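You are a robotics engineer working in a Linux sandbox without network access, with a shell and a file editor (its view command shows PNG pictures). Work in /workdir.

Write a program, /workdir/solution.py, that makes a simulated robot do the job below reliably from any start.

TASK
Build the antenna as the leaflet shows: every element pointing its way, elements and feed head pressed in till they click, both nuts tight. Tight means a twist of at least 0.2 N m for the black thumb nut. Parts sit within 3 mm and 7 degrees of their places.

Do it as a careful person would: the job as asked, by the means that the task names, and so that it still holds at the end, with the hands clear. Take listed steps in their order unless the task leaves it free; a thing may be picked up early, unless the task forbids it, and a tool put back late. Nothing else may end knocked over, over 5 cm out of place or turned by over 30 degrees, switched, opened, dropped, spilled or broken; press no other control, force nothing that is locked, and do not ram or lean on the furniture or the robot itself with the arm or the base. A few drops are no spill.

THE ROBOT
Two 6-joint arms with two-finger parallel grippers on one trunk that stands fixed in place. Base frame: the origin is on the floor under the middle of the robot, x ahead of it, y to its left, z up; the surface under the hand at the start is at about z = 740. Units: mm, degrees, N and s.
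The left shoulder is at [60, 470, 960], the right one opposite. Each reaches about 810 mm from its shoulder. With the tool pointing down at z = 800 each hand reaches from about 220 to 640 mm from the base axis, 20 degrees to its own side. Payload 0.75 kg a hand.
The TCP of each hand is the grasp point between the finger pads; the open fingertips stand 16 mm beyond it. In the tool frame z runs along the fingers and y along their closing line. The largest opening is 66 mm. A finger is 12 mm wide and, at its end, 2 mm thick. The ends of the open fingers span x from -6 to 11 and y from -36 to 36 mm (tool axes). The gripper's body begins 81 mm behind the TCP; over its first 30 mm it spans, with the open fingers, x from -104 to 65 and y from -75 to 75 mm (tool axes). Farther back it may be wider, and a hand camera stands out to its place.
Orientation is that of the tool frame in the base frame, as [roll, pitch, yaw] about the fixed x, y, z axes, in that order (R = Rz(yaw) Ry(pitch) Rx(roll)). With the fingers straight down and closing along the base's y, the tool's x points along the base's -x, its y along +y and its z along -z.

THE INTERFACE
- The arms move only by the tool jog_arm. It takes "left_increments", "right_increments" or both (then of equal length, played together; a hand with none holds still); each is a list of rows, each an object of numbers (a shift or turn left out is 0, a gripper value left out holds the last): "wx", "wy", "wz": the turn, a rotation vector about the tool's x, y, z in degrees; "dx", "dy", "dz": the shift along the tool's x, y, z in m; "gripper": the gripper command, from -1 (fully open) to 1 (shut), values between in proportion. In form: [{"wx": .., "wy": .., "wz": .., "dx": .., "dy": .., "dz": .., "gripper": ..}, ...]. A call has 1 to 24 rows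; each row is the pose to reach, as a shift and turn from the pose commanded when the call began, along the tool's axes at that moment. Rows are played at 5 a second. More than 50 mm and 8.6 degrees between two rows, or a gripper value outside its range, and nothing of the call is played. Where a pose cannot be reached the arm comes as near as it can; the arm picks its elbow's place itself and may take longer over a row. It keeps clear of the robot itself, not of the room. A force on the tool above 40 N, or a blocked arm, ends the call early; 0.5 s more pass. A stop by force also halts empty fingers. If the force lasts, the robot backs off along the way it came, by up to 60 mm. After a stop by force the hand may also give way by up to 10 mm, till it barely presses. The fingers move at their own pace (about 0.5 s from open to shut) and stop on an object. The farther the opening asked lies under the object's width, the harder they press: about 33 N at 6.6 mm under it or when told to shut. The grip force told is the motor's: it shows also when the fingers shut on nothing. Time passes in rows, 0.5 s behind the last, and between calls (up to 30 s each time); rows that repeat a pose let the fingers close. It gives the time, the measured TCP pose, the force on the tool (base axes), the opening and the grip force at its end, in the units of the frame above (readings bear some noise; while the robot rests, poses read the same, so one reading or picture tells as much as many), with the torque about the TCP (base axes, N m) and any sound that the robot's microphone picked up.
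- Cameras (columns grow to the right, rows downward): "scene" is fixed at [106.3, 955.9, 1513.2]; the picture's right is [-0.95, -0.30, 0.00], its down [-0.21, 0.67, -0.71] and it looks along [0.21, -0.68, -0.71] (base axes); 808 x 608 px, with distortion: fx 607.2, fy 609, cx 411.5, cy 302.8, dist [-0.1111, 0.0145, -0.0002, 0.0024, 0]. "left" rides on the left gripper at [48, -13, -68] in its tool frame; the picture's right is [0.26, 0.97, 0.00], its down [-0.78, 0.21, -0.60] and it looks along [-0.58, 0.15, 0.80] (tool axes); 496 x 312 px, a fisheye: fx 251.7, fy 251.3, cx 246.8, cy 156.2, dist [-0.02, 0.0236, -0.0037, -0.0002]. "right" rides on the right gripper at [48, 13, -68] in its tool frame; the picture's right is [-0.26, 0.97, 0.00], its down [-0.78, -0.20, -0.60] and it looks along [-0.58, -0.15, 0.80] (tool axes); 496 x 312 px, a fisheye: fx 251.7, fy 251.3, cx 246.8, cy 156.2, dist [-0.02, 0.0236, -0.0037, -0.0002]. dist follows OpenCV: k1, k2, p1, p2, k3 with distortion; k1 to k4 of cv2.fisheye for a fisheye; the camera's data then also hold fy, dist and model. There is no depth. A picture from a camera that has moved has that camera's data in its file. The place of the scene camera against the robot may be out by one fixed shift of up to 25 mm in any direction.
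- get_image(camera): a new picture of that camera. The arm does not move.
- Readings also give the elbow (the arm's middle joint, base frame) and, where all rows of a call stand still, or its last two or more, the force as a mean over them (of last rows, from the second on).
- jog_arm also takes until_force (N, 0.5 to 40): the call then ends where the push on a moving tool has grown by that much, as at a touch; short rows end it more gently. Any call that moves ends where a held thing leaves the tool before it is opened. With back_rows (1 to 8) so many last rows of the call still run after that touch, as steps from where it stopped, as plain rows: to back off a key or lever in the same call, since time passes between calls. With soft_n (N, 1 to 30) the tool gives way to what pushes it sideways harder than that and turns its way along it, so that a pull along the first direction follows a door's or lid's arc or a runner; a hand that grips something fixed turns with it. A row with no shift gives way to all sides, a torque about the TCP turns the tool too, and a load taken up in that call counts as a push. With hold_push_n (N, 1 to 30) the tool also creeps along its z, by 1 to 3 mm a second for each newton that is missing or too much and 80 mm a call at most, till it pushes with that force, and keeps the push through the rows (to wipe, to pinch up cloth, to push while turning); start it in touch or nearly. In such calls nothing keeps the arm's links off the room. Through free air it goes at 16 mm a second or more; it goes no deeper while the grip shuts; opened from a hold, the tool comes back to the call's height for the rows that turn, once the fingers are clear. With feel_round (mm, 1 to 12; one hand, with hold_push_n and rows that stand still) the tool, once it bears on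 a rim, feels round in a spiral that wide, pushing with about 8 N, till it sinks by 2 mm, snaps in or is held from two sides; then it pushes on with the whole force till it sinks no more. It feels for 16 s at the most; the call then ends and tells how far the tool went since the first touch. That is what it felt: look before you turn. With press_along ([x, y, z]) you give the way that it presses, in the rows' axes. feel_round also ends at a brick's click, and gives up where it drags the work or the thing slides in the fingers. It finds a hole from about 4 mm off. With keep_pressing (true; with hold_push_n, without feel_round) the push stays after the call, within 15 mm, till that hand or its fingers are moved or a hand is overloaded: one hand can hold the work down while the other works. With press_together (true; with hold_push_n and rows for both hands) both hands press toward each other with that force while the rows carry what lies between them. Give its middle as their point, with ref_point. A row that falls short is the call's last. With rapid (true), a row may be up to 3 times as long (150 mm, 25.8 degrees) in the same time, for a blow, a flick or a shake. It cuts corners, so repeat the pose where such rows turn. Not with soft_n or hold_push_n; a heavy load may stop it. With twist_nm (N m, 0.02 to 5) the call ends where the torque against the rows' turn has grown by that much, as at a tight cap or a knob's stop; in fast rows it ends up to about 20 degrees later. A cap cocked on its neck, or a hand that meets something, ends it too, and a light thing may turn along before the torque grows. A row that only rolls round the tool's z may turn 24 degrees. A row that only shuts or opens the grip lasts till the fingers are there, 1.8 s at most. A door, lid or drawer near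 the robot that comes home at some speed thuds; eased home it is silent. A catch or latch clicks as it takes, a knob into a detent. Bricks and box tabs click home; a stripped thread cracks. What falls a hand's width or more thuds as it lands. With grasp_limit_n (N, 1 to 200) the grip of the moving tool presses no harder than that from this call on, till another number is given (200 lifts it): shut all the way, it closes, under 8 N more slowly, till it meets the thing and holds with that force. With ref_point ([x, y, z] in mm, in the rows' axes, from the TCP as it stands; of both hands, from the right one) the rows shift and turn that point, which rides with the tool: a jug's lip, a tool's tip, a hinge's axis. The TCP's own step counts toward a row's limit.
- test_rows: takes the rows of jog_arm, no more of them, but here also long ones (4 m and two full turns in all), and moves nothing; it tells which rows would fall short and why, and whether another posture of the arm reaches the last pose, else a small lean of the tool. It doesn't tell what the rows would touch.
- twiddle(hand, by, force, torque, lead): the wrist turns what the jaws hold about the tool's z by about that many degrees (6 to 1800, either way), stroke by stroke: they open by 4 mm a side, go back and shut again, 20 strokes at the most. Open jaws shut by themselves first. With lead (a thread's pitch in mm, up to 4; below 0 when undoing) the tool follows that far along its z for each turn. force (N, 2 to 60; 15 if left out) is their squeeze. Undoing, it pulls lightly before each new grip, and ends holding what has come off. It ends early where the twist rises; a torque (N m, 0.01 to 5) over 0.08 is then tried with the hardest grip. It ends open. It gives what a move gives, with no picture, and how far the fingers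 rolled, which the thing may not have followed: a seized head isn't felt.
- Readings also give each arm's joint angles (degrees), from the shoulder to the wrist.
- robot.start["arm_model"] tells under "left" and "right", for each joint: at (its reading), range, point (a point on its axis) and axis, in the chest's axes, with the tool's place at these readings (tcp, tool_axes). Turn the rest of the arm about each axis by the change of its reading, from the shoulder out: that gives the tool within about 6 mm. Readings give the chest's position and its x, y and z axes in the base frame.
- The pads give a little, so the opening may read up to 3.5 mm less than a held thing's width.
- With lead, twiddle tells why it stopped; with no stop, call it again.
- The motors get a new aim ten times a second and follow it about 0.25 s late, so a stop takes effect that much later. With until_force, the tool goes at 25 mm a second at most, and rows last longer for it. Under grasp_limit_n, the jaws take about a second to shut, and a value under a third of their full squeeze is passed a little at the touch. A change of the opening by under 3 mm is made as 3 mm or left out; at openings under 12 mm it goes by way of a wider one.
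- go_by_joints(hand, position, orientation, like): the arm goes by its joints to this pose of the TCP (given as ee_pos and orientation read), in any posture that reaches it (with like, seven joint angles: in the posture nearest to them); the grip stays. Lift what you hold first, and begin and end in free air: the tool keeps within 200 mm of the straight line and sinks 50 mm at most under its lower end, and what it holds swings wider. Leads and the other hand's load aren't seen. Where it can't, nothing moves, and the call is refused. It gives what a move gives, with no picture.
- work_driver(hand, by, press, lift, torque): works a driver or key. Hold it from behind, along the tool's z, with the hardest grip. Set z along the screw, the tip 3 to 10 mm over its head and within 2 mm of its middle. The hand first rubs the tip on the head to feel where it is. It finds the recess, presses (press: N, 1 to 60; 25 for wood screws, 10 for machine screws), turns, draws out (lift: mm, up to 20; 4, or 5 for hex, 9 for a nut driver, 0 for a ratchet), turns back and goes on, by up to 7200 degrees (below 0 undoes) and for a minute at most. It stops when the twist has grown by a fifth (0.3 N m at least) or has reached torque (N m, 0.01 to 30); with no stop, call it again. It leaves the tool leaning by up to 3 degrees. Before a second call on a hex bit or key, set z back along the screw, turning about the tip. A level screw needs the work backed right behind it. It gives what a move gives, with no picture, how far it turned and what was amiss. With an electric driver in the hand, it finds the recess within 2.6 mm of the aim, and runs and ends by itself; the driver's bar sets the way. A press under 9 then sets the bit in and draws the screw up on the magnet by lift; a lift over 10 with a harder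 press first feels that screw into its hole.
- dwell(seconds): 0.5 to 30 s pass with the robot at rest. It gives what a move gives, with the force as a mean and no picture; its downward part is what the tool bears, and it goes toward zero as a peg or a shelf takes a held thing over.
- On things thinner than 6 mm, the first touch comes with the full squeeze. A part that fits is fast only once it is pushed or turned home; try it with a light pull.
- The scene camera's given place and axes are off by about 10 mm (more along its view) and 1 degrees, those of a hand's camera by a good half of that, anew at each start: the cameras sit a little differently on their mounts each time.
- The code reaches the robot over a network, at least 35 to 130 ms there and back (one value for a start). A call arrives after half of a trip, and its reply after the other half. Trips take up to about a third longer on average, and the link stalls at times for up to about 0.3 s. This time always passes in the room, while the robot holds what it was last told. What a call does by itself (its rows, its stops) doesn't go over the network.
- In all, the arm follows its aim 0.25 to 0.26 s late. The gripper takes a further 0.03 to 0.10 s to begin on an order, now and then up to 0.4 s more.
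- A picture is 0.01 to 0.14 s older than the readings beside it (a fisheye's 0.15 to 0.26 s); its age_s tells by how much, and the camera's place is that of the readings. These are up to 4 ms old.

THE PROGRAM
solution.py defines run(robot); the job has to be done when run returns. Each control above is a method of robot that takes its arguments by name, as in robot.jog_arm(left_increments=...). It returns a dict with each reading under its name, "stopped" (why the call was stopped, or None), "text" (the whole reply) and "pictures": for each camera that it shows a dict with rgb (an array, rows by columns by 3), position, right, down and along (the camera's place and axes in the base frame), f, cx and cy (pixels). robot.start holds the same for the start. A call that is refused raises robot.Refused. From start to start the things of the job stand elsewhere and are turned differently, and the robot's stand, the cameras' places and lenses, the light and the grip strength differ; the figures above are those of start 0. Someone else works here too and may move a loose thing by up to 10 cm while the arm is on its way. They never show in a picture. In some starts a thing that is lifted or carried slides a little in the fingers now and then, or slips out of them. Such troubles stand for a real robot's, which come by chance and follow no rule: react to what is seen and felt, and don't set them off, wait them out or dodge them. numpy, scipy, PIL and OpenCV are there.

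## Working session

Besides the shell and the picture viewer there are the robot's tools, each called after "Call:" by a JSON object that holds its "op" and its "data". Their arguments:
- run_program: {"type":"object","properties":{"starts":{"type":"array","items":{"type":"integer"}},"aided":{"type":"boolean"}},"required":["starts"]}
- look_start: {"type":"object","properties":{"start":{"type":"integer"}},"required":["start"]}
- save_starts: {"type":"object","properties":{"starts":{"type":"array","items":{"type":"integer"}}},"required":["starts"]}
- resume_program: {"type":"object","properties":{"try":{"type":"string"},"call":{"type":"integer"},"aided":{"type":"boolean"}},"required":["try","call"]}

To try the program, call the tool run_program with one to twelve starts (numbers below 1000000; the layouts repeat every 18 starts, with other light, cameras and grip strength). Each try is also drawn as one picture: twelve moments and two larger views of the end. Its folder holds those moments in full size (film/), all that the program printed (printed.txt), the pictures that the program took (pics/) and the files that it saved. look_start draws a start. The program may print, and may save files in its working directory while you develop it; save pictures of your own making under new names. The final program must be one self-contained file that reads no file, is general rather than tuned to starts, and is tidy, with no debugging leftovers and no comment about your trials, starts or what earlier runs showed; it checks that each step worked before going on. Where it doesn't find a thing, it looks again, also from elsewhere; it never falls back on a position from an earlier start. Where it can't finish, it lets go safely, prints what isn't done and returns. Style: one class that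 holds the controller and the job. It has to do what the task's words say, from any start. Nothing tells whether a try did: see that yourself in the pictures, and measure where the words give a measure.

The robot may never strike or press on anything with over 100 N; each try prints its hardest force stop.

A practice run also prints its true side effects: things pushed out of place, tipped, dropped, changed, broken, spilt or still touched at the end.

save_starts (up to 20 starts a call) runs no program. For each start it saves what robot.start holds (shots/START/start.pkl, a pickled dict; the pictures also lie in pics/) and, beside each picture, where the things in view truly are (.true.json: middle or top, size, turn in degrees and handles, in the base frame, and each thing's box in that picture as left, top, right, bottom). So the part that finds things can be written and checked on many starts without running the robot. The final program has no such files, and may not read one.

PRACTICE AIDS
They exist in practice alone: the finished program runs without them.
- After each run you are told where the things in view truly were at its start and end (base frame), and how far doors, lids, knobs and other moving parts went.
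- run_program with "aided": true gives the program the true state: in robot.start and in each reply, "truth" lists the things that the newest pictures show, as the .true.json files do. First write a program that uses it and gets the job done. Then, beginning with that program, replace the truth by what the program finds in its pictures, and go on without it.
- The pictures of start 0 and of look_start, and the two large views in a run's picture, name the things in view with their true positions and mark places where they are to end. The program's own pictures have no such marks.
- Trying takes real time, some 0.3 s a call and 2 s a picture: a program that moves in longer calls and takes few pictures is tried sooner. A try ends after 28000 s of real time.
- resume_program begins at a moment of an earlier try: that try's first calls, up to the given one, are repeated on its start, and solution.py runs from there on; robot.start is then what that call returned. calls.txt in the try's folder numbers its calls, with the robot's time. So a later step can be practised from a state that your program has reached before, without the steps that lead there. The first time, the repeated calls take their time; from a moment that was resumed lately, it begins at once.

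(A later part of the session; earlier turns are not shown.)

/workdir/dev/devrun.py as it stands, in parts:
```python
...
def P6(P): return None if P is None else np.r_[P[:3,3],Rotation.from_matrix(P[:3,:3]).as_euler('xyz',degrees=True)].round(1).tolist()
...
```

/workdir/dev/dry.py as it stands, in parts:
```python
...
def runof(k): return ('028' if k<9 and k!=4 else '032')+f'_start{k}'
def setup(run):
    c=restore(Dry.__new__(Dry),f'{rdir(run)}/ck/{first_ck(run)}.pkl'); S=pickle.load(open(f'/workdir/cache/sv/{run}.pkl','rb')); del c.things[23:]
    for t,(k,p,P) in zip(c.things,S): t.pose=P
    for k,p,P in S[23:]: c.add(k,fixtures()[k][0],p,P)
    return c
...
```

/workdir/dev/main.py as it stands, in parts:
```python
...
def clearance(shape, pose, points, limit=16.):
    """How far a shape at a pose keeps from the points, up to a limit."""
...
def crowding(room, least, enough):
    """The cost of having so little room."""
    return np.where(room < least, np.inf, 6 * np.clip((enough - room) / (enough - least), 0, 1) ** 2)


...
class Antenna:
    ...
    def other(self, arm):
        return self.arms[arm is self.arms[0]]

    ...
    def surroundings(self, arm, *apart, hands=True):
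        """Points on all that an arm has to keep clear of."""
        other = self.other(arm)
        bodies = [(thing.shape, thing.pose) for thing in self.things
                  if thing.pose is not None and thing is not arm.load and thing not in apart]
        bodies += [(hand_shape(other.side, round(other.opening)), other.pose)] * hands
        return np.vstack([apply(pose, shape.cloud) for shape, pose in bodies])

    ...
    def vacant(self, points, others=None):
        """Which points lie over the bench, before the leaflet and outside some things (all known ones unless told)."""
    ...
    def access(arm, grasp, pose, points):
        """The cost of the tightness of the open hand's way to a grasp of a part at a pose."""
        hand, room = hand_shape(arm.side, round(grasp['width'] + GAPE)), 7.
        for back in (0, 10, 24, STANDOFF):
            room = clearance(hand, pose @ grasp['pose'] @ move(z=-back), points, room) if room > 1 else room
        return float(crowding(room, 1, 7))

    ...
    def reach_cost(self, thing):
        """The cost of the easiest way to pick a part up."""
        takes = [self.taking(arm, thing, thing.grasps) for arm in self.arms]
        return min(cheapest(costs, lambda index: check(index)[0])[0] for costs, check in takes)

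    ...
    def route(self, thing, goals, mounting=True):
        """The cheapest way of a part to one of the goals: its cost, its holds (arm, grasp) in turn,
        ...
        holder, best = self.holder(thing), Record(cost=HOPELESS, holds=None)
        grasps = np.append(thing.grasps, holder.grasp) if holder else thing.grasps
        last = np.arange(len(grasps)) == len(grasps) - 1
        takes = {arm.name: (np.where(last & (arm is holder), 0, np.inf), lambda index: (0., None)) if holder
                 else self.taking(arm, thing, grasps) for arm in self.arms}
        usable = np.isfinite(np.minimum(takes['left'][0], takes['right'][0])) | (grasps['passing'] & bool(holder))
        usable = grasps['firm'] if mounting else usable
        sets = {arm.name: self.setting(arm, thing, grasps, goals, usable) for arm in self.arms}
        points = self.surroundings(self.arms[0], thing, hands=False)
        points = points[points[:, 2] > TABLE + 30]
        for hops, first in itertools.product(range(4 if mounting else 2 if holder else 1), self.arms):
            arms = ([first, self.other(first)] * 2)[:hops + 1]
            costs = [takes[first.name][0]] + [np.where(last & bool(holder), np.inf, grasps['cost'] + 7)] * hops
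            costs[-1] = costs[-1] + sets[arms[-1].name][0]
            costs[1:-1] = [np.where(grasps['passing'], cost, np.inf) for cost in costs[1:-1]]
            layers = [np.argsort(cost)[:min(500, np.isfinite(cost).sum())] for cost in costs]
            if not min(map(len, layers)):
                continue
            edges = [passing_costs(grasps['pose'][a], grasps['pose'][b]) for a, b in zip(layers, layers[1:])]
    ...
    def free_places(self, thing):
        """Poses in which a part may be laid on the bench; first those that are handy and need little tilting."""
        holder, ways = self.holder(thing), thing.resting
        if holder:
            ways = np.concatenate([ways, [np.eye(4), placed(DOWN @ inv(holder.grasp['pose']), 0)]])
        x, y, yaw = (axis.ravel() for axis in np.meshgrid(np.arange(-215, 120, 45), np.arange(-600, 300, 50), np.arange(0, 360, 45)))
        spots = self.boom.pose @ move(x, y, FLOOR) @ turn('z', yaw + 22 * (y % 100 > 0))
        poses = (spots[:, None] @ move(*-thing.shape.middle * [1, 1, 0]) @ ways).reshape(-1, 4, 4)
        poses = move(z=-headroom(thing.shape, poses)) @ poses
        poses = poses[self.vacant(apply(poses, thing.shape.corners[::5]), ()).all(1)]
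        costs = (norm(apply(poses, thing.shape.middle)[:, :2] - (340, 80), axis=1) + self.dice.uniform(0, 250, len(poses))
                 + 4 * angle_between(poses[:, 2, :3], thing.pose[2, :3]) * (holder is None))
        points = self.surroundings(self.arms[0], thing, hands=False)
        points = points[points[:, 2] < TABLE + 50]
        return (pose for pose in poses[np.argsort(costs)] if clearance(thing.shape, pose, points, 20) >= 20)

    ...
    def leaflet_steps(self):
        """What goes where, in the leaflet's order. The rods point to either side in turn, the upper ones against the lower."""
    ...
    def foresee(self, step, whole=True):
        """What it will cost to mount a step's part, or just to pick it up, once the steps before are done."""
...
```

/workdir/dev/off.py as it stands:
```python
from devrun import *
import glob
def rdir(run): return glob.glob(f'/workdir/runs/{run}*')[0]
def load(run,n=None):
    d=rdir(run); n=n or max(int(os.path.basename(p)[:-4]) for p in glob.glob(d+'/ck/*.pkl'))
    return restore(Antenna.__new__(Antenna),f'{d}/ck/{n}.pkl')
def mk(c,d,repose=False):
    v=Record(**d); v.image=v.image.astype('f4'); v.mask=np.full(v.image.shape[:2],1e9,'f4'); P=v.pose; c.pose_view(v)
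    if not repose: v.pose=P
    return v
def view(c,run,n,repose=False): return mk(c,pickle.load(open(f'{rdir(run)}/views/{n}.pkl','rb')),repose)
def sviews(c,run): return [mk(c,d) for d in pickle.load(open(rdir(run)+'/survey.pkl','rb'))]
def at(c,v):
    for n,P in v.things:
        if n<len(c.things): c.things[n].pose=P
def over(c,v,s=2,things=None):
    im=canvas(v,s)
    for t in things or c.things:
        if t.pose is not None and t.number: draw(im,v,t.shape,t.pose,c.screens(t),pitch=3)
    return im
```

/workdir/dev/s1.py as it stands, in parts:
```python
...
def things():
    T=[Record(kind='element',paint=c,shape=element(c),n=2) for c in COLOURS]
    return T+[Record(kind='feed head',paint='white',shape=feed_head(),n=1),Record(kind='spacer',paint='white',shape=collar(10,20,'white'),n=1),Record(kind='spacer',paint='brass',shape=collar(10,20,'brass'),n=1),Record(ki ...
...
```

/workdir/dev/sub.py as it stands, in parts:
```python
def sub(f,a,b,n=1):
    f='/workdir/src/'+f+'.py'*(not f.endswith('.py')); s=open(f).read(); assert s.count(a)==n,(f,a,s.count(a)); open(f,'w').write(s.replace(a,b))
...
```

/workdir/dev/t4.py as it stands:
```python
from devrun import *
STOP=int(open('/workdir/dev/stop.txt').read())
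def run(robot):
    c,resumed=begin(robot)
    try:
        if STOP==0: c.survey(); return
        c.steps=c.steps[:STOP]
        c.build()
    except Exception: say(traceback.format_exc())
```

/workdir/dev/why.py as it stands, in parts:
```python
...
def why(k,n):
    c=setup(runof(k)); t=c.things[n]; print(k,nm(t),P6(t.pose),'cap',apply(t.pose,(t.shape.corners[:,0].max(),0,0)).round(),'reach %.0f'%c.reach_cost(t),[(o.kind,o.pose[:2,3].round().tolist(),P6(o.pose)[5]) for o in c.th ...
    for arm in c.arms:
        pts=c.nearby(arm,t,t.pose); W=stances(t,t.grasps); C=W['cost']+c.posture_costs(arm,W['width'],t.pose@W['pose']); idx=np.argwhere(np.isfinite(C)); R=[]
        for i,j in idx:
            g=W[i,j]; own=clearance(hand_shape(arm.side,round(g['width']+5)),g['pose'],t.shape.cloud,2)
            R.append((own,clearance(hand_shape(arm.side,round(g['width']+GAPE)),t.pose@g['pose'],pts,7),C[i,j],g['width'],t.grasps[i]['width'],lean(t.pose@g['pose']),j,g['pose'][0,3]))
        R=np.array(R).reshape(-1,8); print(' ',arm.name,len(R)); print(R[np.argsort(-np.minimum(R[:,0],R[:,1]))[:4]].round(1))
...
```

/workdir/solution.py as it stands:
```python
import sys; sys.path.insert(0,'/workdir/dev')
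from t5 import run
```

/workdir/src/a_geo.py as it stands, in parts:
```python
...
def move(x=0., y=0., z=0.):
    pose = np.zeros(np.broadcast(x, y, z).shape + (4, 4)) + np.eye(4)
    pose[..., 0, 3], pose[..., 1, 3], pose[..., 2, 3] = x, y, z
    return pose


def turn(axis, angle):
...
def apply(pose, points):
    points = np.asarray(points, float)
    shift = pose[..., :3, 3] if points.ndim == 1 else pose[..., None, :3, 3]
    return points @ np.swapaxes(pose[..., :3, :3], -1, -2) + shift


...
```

```bash
cd /workdir; cat src/c_models.py src/g_plan.py; cat dev/why.py
```

```text
# ---------------------------------------------------------------- the kit
# A boom's frame lies on its top face at the red end's stud, with y toward the red end.
# The frame of any other part lies in the middle of its body, with a peg pointing down and a rod along x.

TABLE, BOOM_TOP = 740., 810.
FLOOR = TABLE - BOOM_TOP
BENCH = ((-275, 260), (-730, 400))           # where things may lie, from the red end's stud
SOCKETS = (39., 96., 147., 193., 235., 275.)     # from the red end's stud
FAR_STUD, FEED_SOCKET, STUD_TOP = 312., 349., 57.
NUT_WIDTH, NUT_HEIGHT, TIGHT = 25.6, 17., .2
THREAD = 6.                                  # how high a nut stands before it is screwed down
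LENGTHS = (159, 134, 113, 96, 81, 69)
BOOM = box((-10, 10), (-364, 16), (-20, 0))
BANDS = np.array([(0, side * 9.5 - place, 0) for place in SOCKETS for side in (1, -1)])


def boom_marks(sockets):
    marks = []
    for place in sockets:
        marks += outline(square(4, .05) - [0, place, 0], 'black')
    for place, colour in zip(SOCKETS, COLOURS):
        for side, (offset, away) in itertools.product((1, -1), ((7, -1), (12, 1))):
            corners = np.array([(-10.05, 0, -18), (-10.05, 0, .05), (10.05, 0, .05), (10.05, 0, -18)])
            corners[:, 1] = side * offset - place
            marks += [(a, b, (0, side * away, 0), colour) for a, b in zip(corners, corners[1:])]
    return marks


def lower_boom():
    studs = [(barrel(2.9, (0, STUD_TOP), 12) - [0, place, 0], 'metal') for place in (0, FAR_STUD)]
    return make_shape([(BOOM, 'metal')] + studs, boom_marks(SOCKETS))


def upper_boom():
    marks = boom_marks(SOCKETS + (FEED_SOCKET,))
    for place, height in itertools.product((0, FAR_STUD), (.05, -20.05)):
        marks += outline(ring(3.4, height, 8) - [0, place, 0], 'black')
    shape = make_shape([(BOOM, 'metal')], marks)
    faces = BANDS.reshape(-1, 2, 1, 3) + [(0, 0, 0), (10, 0, -9), (-10, 0, -9)]
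    shape.patches = list(zip(faces.reshape(-1, 6, 3), COLOURS))
    return shape


def base_plate():
    return make_shape([(box((-35, 35), (-312, -12), (FLOOR, FLOOR + 8)), 'black')], spacing=6)


def stand():
    solids = [(barrel(8, (16, 36), 12)[:, [0, 2, 1]] - [0, 0, 10], 'metal')]
    solids += [(box((-12, 12), (-12 - place, 12 - place), (FLOOR + 8, -20)), 'metal') for place in (68, 252)]
    solids += [(box((-10, 10), (-10 - place, 10 - place), (FLOOR, FLOOR + 5)), 'metal') for place in (2, 322)]
    return make_shape(solids)


def robot_base():
    """The front of the slab that the arms stand on, and their shoulders."""
    shoulders = [barrel(radius, heights) + [60, 470 * side, 0] for side in (1, -1)
                 for radius, heights in ((105, (826, 845)), (80, (845, 1030)))]
    return make_shape([(corners, 'black') for corners in shoulders + [box((130, 168), (-600, 600), (770, 826))]], spacing=10)


def element(colour):
    end = LENGTHS[COLOURS.index(colour)] - 9
    return make_shape([(bevelled((9, 9, 8), 1.4), colour), (box((-3.9, 3.9), (-3.9, 3.9), (-20, -8)), 'metal'),
                       (barrel(4, (9, end - 12), 12)[:, ::-1], 'metal'), (barrel(4.7, (end - 12, end), 12)[:, ::-1], colour)])


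def feed_head():
    return make_shape([(bevelled((11, 11, 11), 1.7), 'white'), (box((-3.9, 3.9), (-3.9, 3.9), (-25, -11)), 'metal')],
                      outline(ring(3.5, 11.05, 6), 'brass'))


def spacer(paint):
    holes = [mark for end in (10.05, -10.05) for mark in outline(ring(3.4, end, 8), 'black')]
    return make_shape([(barrel(10, (-10, 10), 24), paint)], holes)


def thumb_nut():
    top = NUT_HEIGHT / 2
    return make_shape([(barrel(NUT_WIDTH / 2, (top - 11, top), 24), 'black'), (barrel(8, (-top, top - 11)), 'black')],
                      outline(ring(3.4, top + .05, 8), 'black'))


def slab(width, length, height, along=0.):
    return box((-width / 2, width / 2), (along - length / 2, along + length / 2), (-height, 0))


def fixtures():
    """The other things on the bench: shape (with its frame on its top face), paint, height and number."""
    def holes(places):
        return [mark for x, y in places for mark in outline(square(4, .05) + [x, y, 0], 'black')]
    rack = make_shape([(slab(80, 150, 22), 'white')], holes(itertools.product((-20, 20), (-50, 0, 50))))
    holder = make_shape([(slab(40, 40, 18), 'white')], holes([(0, 0)]))
    tray = make_shape([(slab(48, 120, 8), 'wood')])
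    rest = make_shape([(slab(12, 188, 8), 'wood'), (slab(48, 12, 8, 100), 'wood'), (slab(48, 12, 8, -100), 'wood')])
    return dict(rack=(rack, 'white', 22, 2), holder=(holder, 'white', 18, 1), tray=(tray, 'wood', 8, 2),
                rest=(rest, 'wood', 8, 1))


def leaflet():
    """The leaning board, with its frame in the middle of its lower edge."""
    return make_shape([(apply(turn('y', 30), box((0, 3), (-210, 210), (0, 300))), 'white')], spacing=8)


# ---------------------------------------------------------------- the gripper, in the frame midway between its fingertips

FINGER = {0: ((-4.9, 0), (4.9, 0), (4.9, 1.9), (-4.9, 1.9)), 53: ((-24.2, 5.3), (19, 3), (15.5, 25), (-15.5, 25)),
          63: ((-30, 6.4), (23, 3), (23.5, 22), (20, 29), (-30, 24)), 80: ((-28, 8), (23, 5), (23, 29), (-28, 24))}


def finger_solid(side, width, depths):
    """A finger between some of its cross sections."""
    return np.array([(x, side * (width / 2 + y), -depth) for depth in depths for x, y in FINGER[depth]])


def finger_outline(width):
    """The edges of the open fingers that the hand's own camera sees against the bench."""
    marks = []
    for side in (-1, 1):
        def corner(x, y, depth):
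            return np.array([x, side * (width / 2 - .18 + y), -depth])
        marks += [(corner(-4.2, 0, 0), corner(4.2, 0, 0), (0, -side, .3), 'black'),
                  (corner(-5.26, .1, 1), corner(-19.42, 4.04, 40), (0, -side, 0), 'black'),
                  (corner(5.19, 2.53, 1.5), corner(9.65, 12.46, 24), (1, 0, .5), 'black')]
    return make_shape([], marks)


# ---------------------------------------------------------------- planning: room, grasps and routes from hand to hand

SHUT = 0.
STANDOFF, HOVER = 40., 4.5
HOPELESS = 70.                              # the cost from which a way is not worth trying
GAPE = 9.                                   # by how much the fingers open beyond what they are to take


@functools.lru_cache(maxsize=None)
def hand_shape(side, width):
    """Fingers, rail, motor, camera and wrist; all but the fingers with some room to spare."""
    body = [box((-33, 25), (-78, 78), (-133, -84)), box((-111, -30), (-25, 25), (-163, -94)),
            box((33, 65), (-17 - 13 * side, 17 - 13 * side), (-111, -75)), box((-45, 45), (-36, 36), (-260, -125))]
    fingers = [finger_solid(k, width, (0, 53, 63, 80)) for k in (1, -1)]
    return make_shape([(corners, 'black') for corners in fingers + body], spacing=6.)


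def clearance(shape, pose, points, limit=16.):
    """How far a shape at a pose keeps from the points, up to a limit."""
    local = (points - pose[:3, 3]) @ pose[:3, :3]
    local = local[((local > shape.bounds[:, 0].min(0) - limit) & (local < shape.bounds[:, 1].max(0) + limit)).all(1)]
    for planes, (low, high) in zip(shape.planes, shape.bounds):
        near = local[((local > low - limit) & (local < high + limit)).all(1)]
        limit = min(limit, (near @ planes[:, :3].T + planes[:, 3]).max(1).min(initial=limit))
        limit = max(limit, -4.)
        if limit < 0:
            break
    return limit


def headroom(shape, poses):
    """How far a shape keeps above the bench top."""
    return (poses[..., 2, :3] @ shape.corners.T).min(-1) + poses[..., 2, 3] - TABLE


def crowding(room, least, enough):
    """The cost of having so little room."""
    return np.where(room < least, np.inf, 6 * np.clip((enough - room) / (enough - least), 0, 1) ** 2)


def body_room(side, poses, width):
    """How far a hand at these poses keeps from the zones round its base and shoulder that the robot will not enter."""
    finger = np.array([(0, 2, 0), (-10, 9, -21), (8, 9, -21), (-15, 17, -42), (13, 17, -42), (-28, 26, -66), (22, 28, -66)])
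    finger = finger + [0, width / 2, 0]
    points = np.vstack([finger, finger * [1, -1, 1], box((-30, 22), (-70, 70), (-90, -130)),
                        box((-108, -70, 62), (0,), (-90,)), (-108, 0, -160)])
    room, near = np.full(poses.shape[:-2], 99.), (poses[..., 0, 3] < 380) & (poses[..., 2, 3] < 1000)
    x, y, z = np.moveaxis(apply(poses[near], points), -1, 0)
    room[near] = np.minimum(np.maximum(x - 176, z - 835), np.maximum(np.hypot(x - 60, y - 470 * side) - 104, z - 916)).min(-1)
    return room


def strain(side, poses, width=OPEN):
    """The cost of having the fingertips at these poses, for the nearness of the joints' limits and of the robot itself."""
    return crowding(leeway(solve_joints(side, poses @ inv(TIP))), 2, 18) + crowding(body_room(side, poses, width), 4, 26)


def lean(poses):
    return angle_between(poses[..., :3, 2], (0, 0, -1))


def pinches(frames, width, pitches, depths, cost, firm=False, passing=False):
    """Grasps that close along the y of one of the frames. depths: how far the tips pass its origin, and what that costs.
    A firm grasp will do to mount the part, a passing one to hold it between two others."""
    rows = [(pose @ turn('y', pitch) @ turn('z', flip) @ move(z=depth), width, cost + extra + min(abs(pitch), 60) / 30,
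             firm and abs(pitch) <= 45, passing and pitch % 30 == 0 and not extra)
            for pose, pitch, flip, (depth, extra) in itertools.product(frames, pitches, (0, 180), depths.items())]
    return np.array(rows, [('pose', float, (4, 4)), ('width', float), ('cost', float), ('firm', bool), ('passing', bool)])


def make_grasps(kind, shape):
    all_round, slanted = range(-180, 180, 15), range(-45, 46, 15)
    if kind == 'element':
        end = shape.corners[:, 0].max()
        sets = [pinches([DOWN], 18, all_round, {3: 0, 0: 1, -2: 3}, 0, firm=True),
                pinches([move(z=-6) @ turn('x', 90) @ DOWN], 28, all_round, {3: 0}, 5)]
        for along, pitch in itertools.product((21, 31, 42, 54, 70, 90, 115, end - 6), slanted):
            if along < end - 4:
                corner, frames = 4.9 * abs(np.sin(np.radians(pitch))), move(along) @ turn('x', np.arange(0, 360, 15)) @ DOWN
                depths = {(past - corner) / np.cos(np.radians(pitch)): cost for past, cost in ((8, 0), (5, .3), (3.8, 1), (2.7, 2.5))}
                sets.append(pinches(frames, 8, [pitch], depths, 1 + abs(along - 42) / 20, passing=along <= 70))
    elif kind == 'feed head':
        sides = turn('z', np.array([0, 90])) @ DOWN
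        sets = [pinches(sides, 22, all_round, {4: 0, 0: 1, -3: 2}, 0, firm=True, passing=True),
                pinches(move(z=-20) @ sides, 8, all_round, {3: 0}, 2, passing=True)]
    elif kind == 'upper boom':
        sets = [pinches([move(0, -174 - off, -10) @ turn('y', roll) @ turn('z', 90) @ DOWN], 20, slanted, {6: 0, 3: 1},
                        (off / 16) ** 2, firm=roll == 0 and abs(off) < 30, passing=abs(off) < 30)
                for off in (0, -12, 12, -26, 26, -42, 42) for roll in (0, 90, 180, 270)]
    else:
        sides = move(z=1.5 * (kind == 'nut')) @ turn('z', np.arange(0, 180, 15)) @ DOWN
        ends = [sides] + [turn('x', 180) @ sides] * (kind == 'spacer')
        width = 2 * shape.corners[:, 0].max()
        sets = [pinches(np.concatenate(ends), width, slanted, {4: 0, 1: 1, -2: 3}, 0, firm=True, passing=True),
                pinches(sides, width, (-120, -105, -90, -75, -60, 60, 75, 90, 105, 120, 150, 180, -150), {4: 0, 1: 1}, 1)]
    return np.concatenate(sets)


def stances(thing, grasps):
    """For each grasp, the ways in which the open hand may stand: square to the part, or askew, so that the pads turn it."""
    yaws = {'element': (0, -20, 20, -40, 40, -60, 60), 'feed head': (0, -20, 20)}.get(thing.kind, (0,))
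    yaw, pitch = np.array([(yaw, 0) for yaw in yaws] + [(0, 10)] * (thing.kind == 'upper boom')).T
    ways, square = np.repeat(grasps[:, None], len(yaw), 1), thing.pose @ grasps['pose'][:, None]
    ways['pose'] = inv(thing.pose) @ placed(turn('y', pitch) @ turn('z', yaw) @ square, square[..., :3, 3])
    ways['width'] = np.minimum(ways['width'] + abs(yaw) * (ways['width'] < 10) / 3 + (abs(yaw) + pitch) / 4, OPEN - GAPE)
    ways['cost'] += 7 * (abs(yaw) + pitch > 0) + abs(yaw) / 8
    return ways


def attitudes(kind, shape):
    """The turns of a part that leave it the same, that leave it looking nearly the same, and in which it lies at rest."""
    quarters, spins, plain = np.arange(0, 360, 90), turn('z', np.arange(0, 360, 15)), np.eye(4)[None]
    if kind == 'element':
        rolls = turn('x', quarters)
        return plain, rolls, turn('y', np.degrees(4.3 / shape.corners[:, 0].max())) @ rolls[1:]
    if kind == 'upper boom':
        rolls = move(z=-10) @ turn('y', quarters) @ move(z=10)
        return plain, rolls, rolls
    if kind == 'feed head':
        faces = np.concatenate([turn('x', quarters), turn('y', quarters[1::2])])
        return turn('z', quarters), faces, faces[1:]
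    ends = turn('x', quarters[::2])
    if kind == 'nut':
        return spins, ends, ends
    return np.concatenate([spins, spins @ ends[1]]), plain, np.concatenate([ends, turn('x', 90) @ spins[::2]])


def cheapest(costs, extra, patience=400):
    """The least sum of a cost and of extra(its index), which is worked out only where it matters; and that index."""
    best = np.inf, None
    for index in np.argsort(costs)[:patience]:
        if not costs[index] < best[0] - .3:
            break
        best = min(best, (costs[index] + extra(index), index), key=lambda pair: pair[0])
    return best


def cheapest_chain(nodes, edges, check_node, check_edge, bound, patience=1500):
    """The cheapest way through layers of nodes with matrices of edges between them. The checks give further costs."""
    checked, best = set(), (bound, None)
    for _ in range(patience):
        totals, back = nodes[0], []
        for edge, node in zip(edges, nodes[1:]):
            sums = totals[:, None] + edge
            back.append(sums.argmin(0))
            totals = sums[back[-1], np.arange(len(node))] + node
        chain = [totals.argmin()]
        total = totals[chain[0]]
        if not total < best[0] - 1:
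            break
        for pointers in back[::-1]:
            chain.insert(0, pointers[chain[0]])
        for item in [*enumerate(chain), *zip(itertools.count(), chain, chain[1:])]:
            if item not in checked and total < best[0]:
                checked.add(item)
                costs, check = (nodes, check_node) if len(item) == 2 else (edges, check_edge)
                extra = check(*item)
                costs[item[0]][item[1:]] += extra
                total += extra
        if total < best[0]:
            best = total, chain
    return best


def meeting_poses(left, right):
    """Poses of a part at which two hands with these grasps might meet in front of the robot, and their costs."""
    x, y, z, yaw, pitch, roll = (axis.ravel() for axis in np.meshgrid(
        (350, 410), (0, 70), TABLE + np.array([150, 190]), (0, -30, 30), (0, 30), (0, -25, 25)))
    down = unit(left[:3, 2] + right[:3, 2])
    across = frame((left[:3, 3] + right[:3, 3]) / 2, down, np.cross(left[:3, 2], right[:3, 2]))
    poses = move(x, y, z) @ turn('z', yaw) @ turn('y', -pitch) @ turn('x', roll) @ turn('x', 180) @ inv(across)
    return poses, (x - 350) / 200 + (z - TABLE - 150) / 40 + (abs(yaw) + pitch + abs(roll)) / 100


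def passing_costs(held, wanted):
    """A first estimate of the costs of passing a part from each of some grasps to each of others."""
    angle = angle_between(held[:, None, :3, 2], wanted[:, :3, 2])
    apart = norm(held[:, None, :3, 3] - wanted[:, :3, 3], axis=-1)
    crossed = abs(held[:, :3, 1] @ wanted[:, :3, 1].T) < .3
    return np.where((angle > 65) & (angle < 150) & ((apart > 14) | crossed), abs(angle - 100) / 30, np.inf)
from dry import *
def why(k,n):
    c=setup(runof(k)); t=c.things[n]; print(k,nm(t),P6(t.pose),'cap',apply(t.pose,(t.shape.corners[:,0].max(),0,0)).round(),'reach %.0f'%c.reach_cost(t),[(o.kind,o.pose[:2,3].round().tolist(),P6(o.pose)[5]) for o in c.things[2:] if o is not t and norm(o.pose[:2,3]-t.pose[:2,3])<130])
    for arm in c.arms:
        pts=c.nearby(arm,t,t.pose); W=stances(t,t.grasps); C=W['cost']+c.posture_costs(arm,W['width'],t.pose@W['pose']); idx=np.argwhere(np.isfinite(C)); R=[]
        for i,j in idx:
            g=W[i,j]; own=clearance(hand_shape(arm.side,round(g['width']+5)),g['pose'],t.shape.cloud,2)
            R.append((own,clearance(hand_shape(arm.side,round(g['width']+GAPE)),t.pose@g['pose'],pts,7),C[i,j],g['width'],t.grasps[i]['width'],lean(t.pose@g['pose']),j,g['pose'][0,3]))
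        R=np.array(R).reshape(-1,8); print(' ',arm.name,len(R)); print(R[np.argsort(-np.minimum(R[:,0],R[:,1]))[:4]].round(1))
if __name__=='__main__':
    for a in sys.argv[1:]: why(*map(int,a.split(':')))
```

```bash
cd /workdir; echo "import sys; sys.path.insert(0,'/workdir/dev')
from t4 import run" > solution.py; cat dev/stop.txt; cd dev; export OMP_NUM_THREADS=1 OPENBLAS_NUM_THREADS=1; cat > x.py <<'E'
from why import *
c=setup(runof(2)); t=c.things[16]; print(P6(c.boom.pose),P6(t.pose),apply(t.pose,[(0,16,0),(0,-364,0)]).round())
print([(o.kind,P6(o.pose)) for o in c.things[20:]])
why(2,16)
c.steps=c.leaflet_steps(); step=c.steps[8]
print(c.foresee(step,False),c.reach_cost(t),c.foresee(step))
P=list(itertools.islice(c.free_places(t),400)); print(len(P)); print([P6(p@move(*t.shape.middle)) for p in P[:8]])
r=c.route(t,(move(z=np.array([2.5,7,14]))[:,None]@np.array(P[:40])).reshape(-1,4,4),False); print(r.cost)
E
python3 x.py; cat ortho.py | head -30
```

```text
18
[451.3, 361.5, 810.0, 0.0, 0.0, -0.3] [599.6, 186.6, 767.1, -0.4, 0.1, -93.0] [[616. 186. 767.]
 [236. 206. 770.]]
[('stand', [451.3, 361.5, 810.0, 0.0, 0.0, -0.3]), ('base plate', [451.3, 361.5, 810.0, 0.0, 0.0, -0.3]), ('leaflet', [659.6, 204.9, 740.0, -0.0, -1.7, -1.4]), ('rack', [401.7, -80.0, 762.6, -0.0, -0.0, -7.0]), ('rack', [477.7, 505.6, 760.5, 0.1, 0.0, -0.3]), ('holder', [329.7, 48.2, 757.5, -0.0, -0.0, -0.3]), ('tray', [256.9, 498.8, 747.5, -0.0, 0.0, -0.4]), ('tray', [253.8, -117.3, 748.8, -0.1, -0.0, -0.3]), ('rest', [250.1, 168.2, 747.6, 0.1, 0.0, -0.1])]
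2 many upper boom16 [599.6, 186.6, 767.1, -0.4, 0.1, -93.0] cap [599. 177. 767.] reach 5 [('element', [614.0, 86.0], -155.3), ('element', [607.0, 308.0], -98.8), ('leaflet', [660.0, 205.0], -1.4)]
  left 310
[[ 2.   2.8 12.5 22.5 20.  34.6  1.   0. ]
 [ 2.   5.4 13.4 22.5 20.  34.6  1.   0. ]
 [ 2.   2.2  9.2 20.  20.  15.4  0.   0. ]
 [ 2.   3.   4.8 20.  20.  29.6  0.   0. ]]
  right 0
[]
inf 5.489307241578099 70.0
4
[[503.5, -238.7, 750.0, 0.0, 0.0, 179.7], [503.5, -238.7, 750.0, 179.7, -90.0, 0.0], [503.5, -238.7, 750.0, -179.7, 90.0, 0.0], [503.5, -238.7, 750.0, 180.0, 0.0, -0.3]]
70.0
from off import *
import json
def first_ck(run): return min(int(os.path.basename(p)[:-4]) for p in glob.glob(rdir(run)+'/ck/*.pkl'))
def ortho(run,px=1.25):
    c=load(run,first_ck(run)); V=[view(c,run,n,True) for n in range(1,c.nv+1)]; bx,by=c.boom.pose[:2,3]
    xs=np.arange(bx+270,bx-300,-px); ys=np.arange(by+420,by-750,-px)
    cells=np.stack(np.meshgrid(xs,ys,[TABLE+9],indexing='ij'),-1)[:,:,0]; tot=0; W=1e-30
    for v in V:
        a=apply(inv(v.pose),cells.reshape(-1,3)); w=(in_sight(v,a)*(100*(v.pose[2,3]-TABLE)/(a**2).sum(1))**14).reshape(cells.shape[:2]+(1,))
        tot=tot+w*v.gain*sample(v.image,project(v,a.reshape(cells.shape))); W=W+w
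    im=np.clip(tot/W*130,0,255).astype('u1')
    for t in c.things[1:]:
        if t.pose is None: continue
        for e in t.shape.edges[t.shape.edges[:,19]>=0]:
            q=apply(t.pose,e[:6].reshape(2,3)); p=np.c_[(ys[0]-q[:,1])/px,(xs[0]-q[:,0])/px].round().astype(int)
            if t.loose and t.kind!='upper boom' and e[19]>1: continue
            cv2.line(im,tuple(p[0].tolist()),tuple(p[1].tolist()),(255,0,255) if t.loose else (0,255,255),1)
    cv2.putText(im,run,(5,20),0,.7,(255,255,0),2); return im
def check(run):
    c=load(run,first_ck(run)); k=int(run.split('start')[1])%18; T=[e for f in glob.glob(f'/workdir/shots/{k}/pics/*.true.json') for e in json.load(open(f))['things']]; out=[]; seen=set()
    for e in T:
        if str(e['centre']) in seen: continue
        seen.add(str(e['centre'])); S=[t for t in c.things if t.loose and t.pose is not None and t.kind.split()[-1] in e['name'] and (t.paint in e['name'] or t.paint=='many')]
        if not S: continue
        d=min(norm(apply(t.pose,t.shape.middle)-e['centre']) for t in S)
        if d>3: out.append(f"{e['name']} {e['centre']} {d:.0f}")
    print(run,out,[(nm(t),P6(t.pose)) for t in c.things if t.loose and t.kind!='element' and t.pose is not None and abs(t.pose[2,2]-1)>.002 and not(t.kind=='spacer' and t.pose[2,2]<-.998)])
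if __name__=='__main__':
    if sys.argv[1]=='c':
        for r in sys.argv[2:]: check(r)<sys>:0: UserWarning: Gimbal lock detected. Setting third angle to zero since it is not possible to uniquely determine all angles.
```

```bash
cd /workdir/dev; export OMP_NUM_THREADS=1 OPENBLAS_NUM_THREADS=1; python3 ortho.py 028_start2; ls /workdir/shots/2/pics; python3 - <<'E'
import json
for e in json.load(open('/workdir/shots/2/pics/000_scene.true.json'))['things']:
    if 'element' not in e['name']: print(e['name'],e.get('centre'),e.get('size'),e.get('yaw',e.get('turn')))
E
```

```text
000_left.json
000_left.png
000_left.true.json
000_right.json
000_right.png
000_right.true.json
000_scene.json
000_scene.png
000_scene.true.json
upper boom [426.0, 198.0, 758.0] [380.0, 20.0, 20.0] 177.0
brass spacer [384.0, 513.0, 750.0] [20.0, 19.0, 20.0] 78.0
white spacer [283.0, 338.0, 750.0] [20.0, 19.0, 20.0] -104.0
black thumb nut [576.0, -236.0, 748.0] [26.0, 25.0, 17.0] 167.0
```

View /workdir/v/a.png

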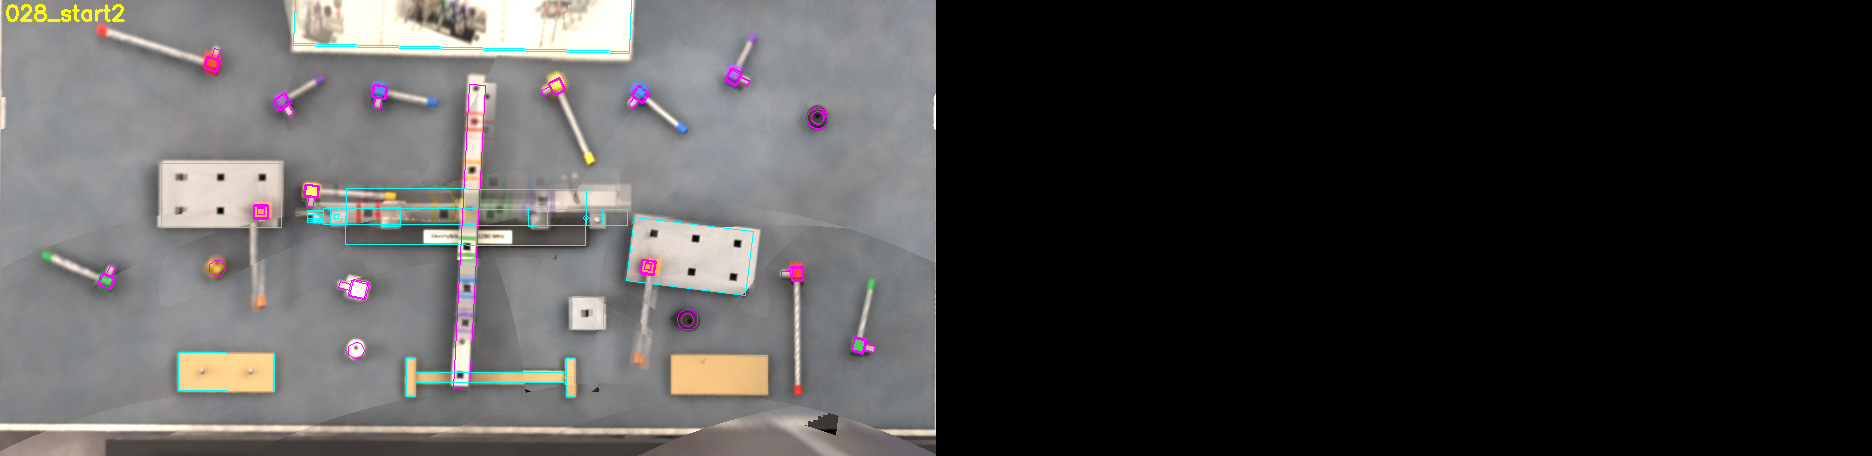

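```bash
cd /workdir/dev; export OMP_NUM_THREADS=1 OPENBLAS_NUM_THREADS=1; python3 why.py 8:10 16:6 2>&1 | cut -c1-400; python3 ortho.py 028_start8 032_start16; cat ../src/e_kin.py
```

```text
8 blue element10 [536.0, -5.9, 758.9, -90.0, 11.6, 60.0] cap [571.  55. 744.] reach inf [('element', [522.0, -127.0], -0.1), ('spacer', [452.0, 74.0], 0.4), ('nut', [644.0, -74.0], 0.3)]
  left 387
[[ 2.  -1.4 23.8 19.7  8.  33.3  1.  32.5]
 [ 2.  -1.5 10.2  8.   8.  43.8  0.  42.7]
 [ 2.  -1.6  9.5  8.   8.  43.8  0.  42.4]
 [ 0.7 -1.8 25.7 19.7  8.  50.8  1.  20.2]]
  right 125
[[-0.5 -0.3 10.8  8.   8.  50.8  0.  22.5]
 [ 1.4 -1.2 13.8  8.   8.  50.8  0.  30.2]
 [ 1.2 -1.7 12.6  8.   8.  50.8  0.  31.3]
 [-1.  -1.9 15.   8.   8.  50.8  0.  25.5]]
16 yellow element6 [571.7, -22.0, 749.3, -90.0, 2.5, 49.4] cap [639.  57. 745.] reach inf [('rack', [495.0, -24.0], 0.0)]
  left 0
[]
  right 23
[[ 2.  -0.6 24.4 33.  28.  42.5  2.   2.1]
 [-0.7 -0.2 25.7 19.7  8.  44.5  2.  20.2]
 [ 2.  -0.7 23.8 33.  28.  42.5  1.   2.1]
 [-0.8 -0.2 14.6  8.   8.  42.5  0.  20.2]]

# ---------------------------------------------------------------- the arms

DOWN = np.diag([-1., 1., -1., 1.])
TIP = move(3.8, 0, 15.6)                    # the grip frame, midway between the fingertips, in the tool frame
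UPPER_ARM, FOREARM, HAND, BEND = 305.853, 300., 199.744, 11.227
LOWEST = np.array([-170, -95, 23, -165, 14, -170])
HIGHEST = np.array([170, 66, 170, 165, 121, 170])
SAG = np.array([0, .75, .3, 0, 0, 0])        # how far each joint rests from its aim, friction aside
FRICTION = np.array([.13, .9, .22, .08, .2, .12])   # how far each joint lags behind its aim
CAUTION = np.array([.8, .25, .8, .8, .8, .8])       # the share of that lag that is left out when a nudge turns back
STIFFNESS = np.array([4.7, 4.7, 4.7, 1.9, 1.9, 1.9])    # N m per degree
OPEN = 66.
# An arm's errors: joint offsets, give of the wrist joints under the hand's weight, the camera's seat.
USUAL_ERRORS = np.r_[0, -.2, -.15, 0, 0, 0, 0, -.3, 1.2, np.zeros(6)]
ERROR_SPREAD = np.r_[.9, .6, .6, 2, 1.6, 2.7, .3, .4, .3, [.3] * 3, [.2] * 3]


def links(side, joints):
    """The frames of the six joints (each turns about its own z or y) and of the tool."""
    joints = np.moveaxis(joints, -1, 0)
    frames = [move(60, 470 * side, 960) @ turn('z', joints[0])]
    frames.append(frames[-1] @ turn('y', joints[1] + BEND))
    frames.append(frames[-1] @ move(z=UPPER_ARM) @ turn('y', joints[2] - BEND))
    frames.append(frames[-1] @ move(z=FOREARM) @ turn('z', joints[3]))
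    frames.append(frames[-1] @ turn('y', joints[4]))
    frames.append(frames[-1] @ turn('z', joints[5]))
    return frames + [frames[-1] @ move(z=HAND)]


def solve_joints(side, tool):
    """The joint angles for a pose of the tool, elbow up; out of reach, those of the stretched arm."""
    x, y, z = np.moveaxis(tool[..., :3, 3] - HAND * tool[..., :3, 2] - (60, 470 * side, 960), -1, 0)
    cosine = (x * x + y * y + z * z - UPPER_ARM ** 2 - FOREARM ** 2) / (2 * UPPER_ARM * FOREARM)
    elbow = np.arccos(np.clip(cosine, -1, 1))
    shoulder = np.arctan2(np.hypot(x, y), z) - np.arctan2(FOREARM * np.sin(elbow), UPPER_ARM + FOREARM * np.cos(elbow))
    waist, shoulder, elbow = np.degrees([np.arctan2(y, x), shoulder, elbow])
    rest = np.moveaxis(turn('y', -shoulder - elbow) @ turn('z', -waist) @ tool, (-2, -1), (0, 1))
    wrist = np.arctan2([rest[1, 2], np.hypot(rest[0, 2], rest[1, 2]), rest[2, 1]], [rest[0, 2], rest[2, 2], -rest[2, 0]])
    return np.stack([waist, shoulder - BEND, elbow + BEND, *np.degrees(wrist)], -1)


def leeway(joints):
    """How far the joints are from the nearest of their limits."""
    return np.minimum(joints - LOWEST, HIGHEST - joints).min(-1)


def joint_path(side, stations, pace):
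    """Joint angles that lead through the stations, in steps that move the fingertips by about pace."""
    path = [np.array(stations[:1])]
    for a, b in zip(stations, stations[1:]):
        poses = links(side, np.linspace(a, b, 9))[-1] @ TIP
        far, turned = gap(poses[:-1], poses[1:])
        path.append(np.linspace(a, b, int(8 * np.maximum(far, 5 * turned).max() / pace) + 2)[1:])
    return np.vstack(path)


def give(side, joints):
    """How far the joints give way to a newton that lifts the fingertips."""
    heights = (links(side, joints + np.r_[np.zeros((1, 6)), np.eye(6)])[-1] @ TIP)[:, 2, 3]
    return np.degrees(heights[1:] - heights[0]) / 1000 / STIFFNESS


def joint_errors(side, joints, errors):
    """What has to be added to the readings of the joints to get their true angles."""
    frames = links(side, joints)
    lever = apply(frames[5], [-44, -3, 100]) - frames[3][..., :3, 3]
    torques = [.0069 * (lever[..., 0] * link[..., 1, axis] - lever[..., 1] * link[..., 0, axis])
               for link, axis in zip(frames[3:], (2, 1, 2))]
    return errors[:6] + np.stack([0 * torques[0]] * 3 + torques, -1) * np.r_[0, 0, 0, errors[6:9]]


def grip_pose(side, readings, errors):
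    return links(side, readings + joint_errors(side, readings, errors))[-1] @ TIP


def calibrate(arms, boom):
    """Finds the arms' errors and the lower boom's place from all sightings of that boom."""
    def misfit(values):
        pose = move(*values[:2], BOOM_TOP) @ turn('z', values[2])
        rows = [values[2:3]]
        for arm, errors in zip(arms, values[3:].reshape(2, -1)):
            rows.append((errors - USUAL_ERRORS) / ERROR_SPREAD)
            if arm.sightings:
                readings, seen, root = map(np.array, zip(*arm.sightings))
                cameras = grip_pose(arm.side, readings, errors) @ to_pose(errors[9:]) @ arm.mount
                off = np.einsum('nij,nj->ni', root, to_step(inv(cameras @ seen) @ pose))
                size = (off ** 2).sum(1, keepdims=True) / 30 + 1e-9
                rows.append((off * np.sqrt(np.log1p(size) / size)).ravel())
        return np.concatenate(rows)
    values = np.r_[to_step(boom)[[0, 1, 5]], arms[0].errors, arms[1].errors]
    values = least_squares(misfit, values, x_scale='jac', max_nfev=15).x
    arms[0].errors, arms[1].errors = values[3:].reshape(2, -1)
    return move(*values[:2], BOOM_TOP) @ turn('z', values[2])
```

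View /workdir/v/a.png

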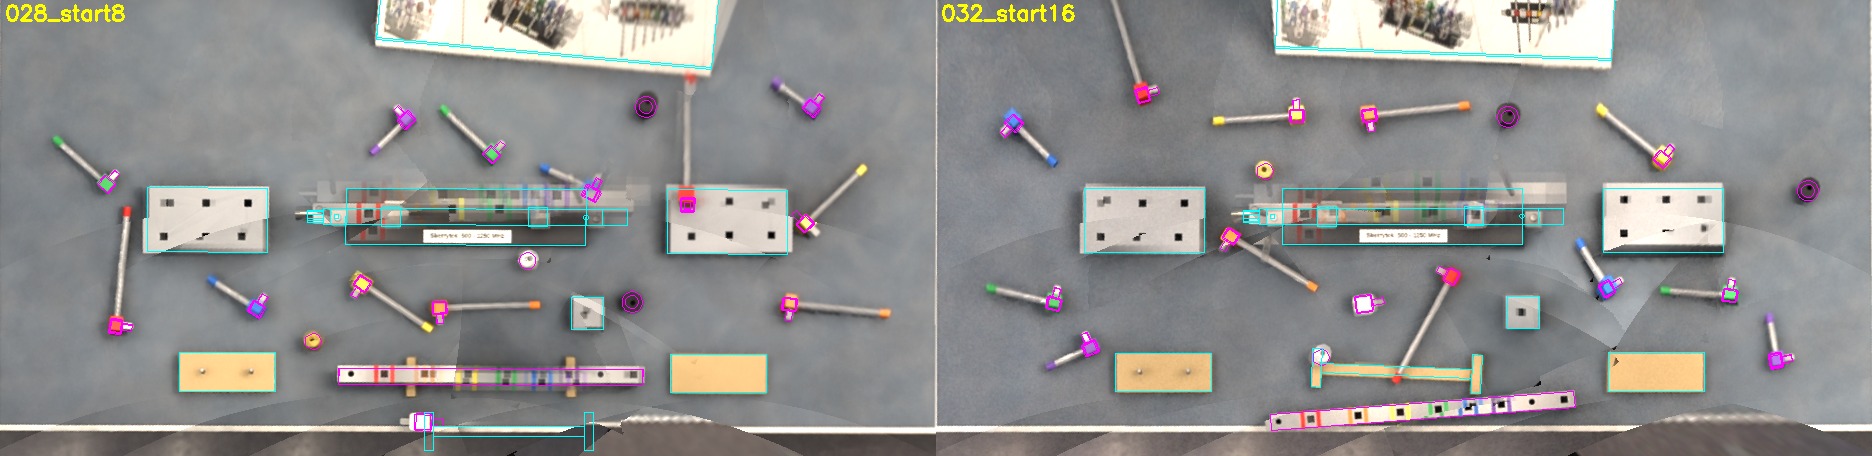

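```bash
cd /workdir/dev; export OMP_NUM_THREADS=1 OPENBLAS_NUM_THREADS=1; cat > ed.py <<'E'
from sub import *
sub('g_plan','''        limit = max(limit, -4.)
        if limit < 0:
            break
    return limit''','''        if limit < BRUSH:
            break
    return max(limit, -4.)''')
sub('g_plan','''GAPE = 9. ''','''BRUSH = -2.5                                # the room with which a hand may brush past a thing, for want of a better way
GAPE = 9. ''')
sub('j_route','''points, room) if room > 1 else room
        return float(crowding(room, 1, 7))''','''points, room) if room > BRUSH else room
        return float(crowding(max(room, 1), 1, 7) + 3 * crowding(room, BRUSH, 1) + 8 * (room < 1))''')
sub('k_skill','''        poses = poses[self.vacant(apply(poses, thing.shape.corners[::5]), ()).all(1)]
''','''        rests = [other for other in self.things if other.kind == 'rest' and thing.kind == 'upper boom']
        for rest in rests:
            spots = rest.pose @ move(0, np.arange(-40, 41, 20), 10) @ turn('z', np.array([[0], [180]])) @ move(*-thing.shape.middle)
            poses = np.concatenate([poses, (spots[:, :, None] @ thing.resting).reshape(-1, 4, 4)])
        poses = poses[self.vacant(apply(poses, thing.shape.corners[::5]), ()).all(1)]
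''')
sub('k_skill','''        points = self.surroundings(self.arms[0], thing, hands=False)
        points = points[points[:, 2] < TABLE + 50]
        return (pose for pose in poses[np.argsort(costs)] if clearance(thing.shape, pose, points, 20) >= 20)''','''        points = self.surroundings(self.arms[0], thing, hands=False)
        points = points[points[:, 2] < TABLE + 50]
        return (pose for pose in poses[np.argsort(costs)] if clearance(thing.shape, pose, points, 20) >= 20)''')
E
python3 ed.py; grep -n "def turn" -A14 ../src/a_geo.py; grep -n "def move" -A8 ../src/a_geo.py; grep -n "def gap" -A6 ../src/a_geo.py;  cat sub.py
```

```text
25:def turn(axis, angle):
26-    i, j = {'x': (1, 2), 'y': (2, 0), 'z': (0, 1)}[axis]
27-    pose = np.zeros(np.shape(angle) + (4, 4)) + np.eye(4)
28-    pose[..., i, i] = pose[..., j, j] = np.cos(np.radians(angle))
29-    pose[..., j, i] = np.sin(np.radians(angle))
30-    pose[..., i, j] = -pose[..., j, i]
31-    return pose
32-
33-
34-def to_pose(step):
35-    step = np.array(step, float)
36-    pose = move(*step.T[:3])
37-    pose[..., :3, :3] = Rotation.from_rotvec(step[..., 3:], degrees=True).as_matrix()
38-    return pose
39-
19:def move(x=0., y=0., z=0.):
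20-    pose = np.zeros(np.broadcast(x, y, z).shape + (4, 4)) + np.eye(4)
21-    pose[..., 0, 3], pose[..., 1, 3], pose[..., 2, 3] = x, y, z
22-    return pose
23-
24-
25-def turn(axis, angle):
26-    i, j = {'x': (1, 2), 'y': (2, 0), 'z': (0, 1)}[axis]
27-    pose = np.zeros(np.shape(angle) + (4, 4)) + np.eye(4)
71:def gap(a, b):
72-    """How far two poses lie apart: distance and angle."""
73-    step = to_step(inv(a) @ b)
74-    return norm(step[..., :3], axis=-1), norm(step[..., 3:], axis=-1)
75-
76-
77-def unit(vectors):
def sub(f,a,b,n=1):
    f='/workdir/src/'+f+'.py'*(not f.endswith('.py')); s=open(f).read(); assert s.count(a)==n,(f,a,s.count(a)); open(f,'w').write(s.replace(a,b))
def cut(f,a,b,new):
    f='/workdir/src/'+f+'.py'*(not f.endswith('.py')); s=open(f).read(); i=s.index(a); j=s.index(b,i) if b else len(s); open(f,'w').write(s[:i]+new+s[j:])
```

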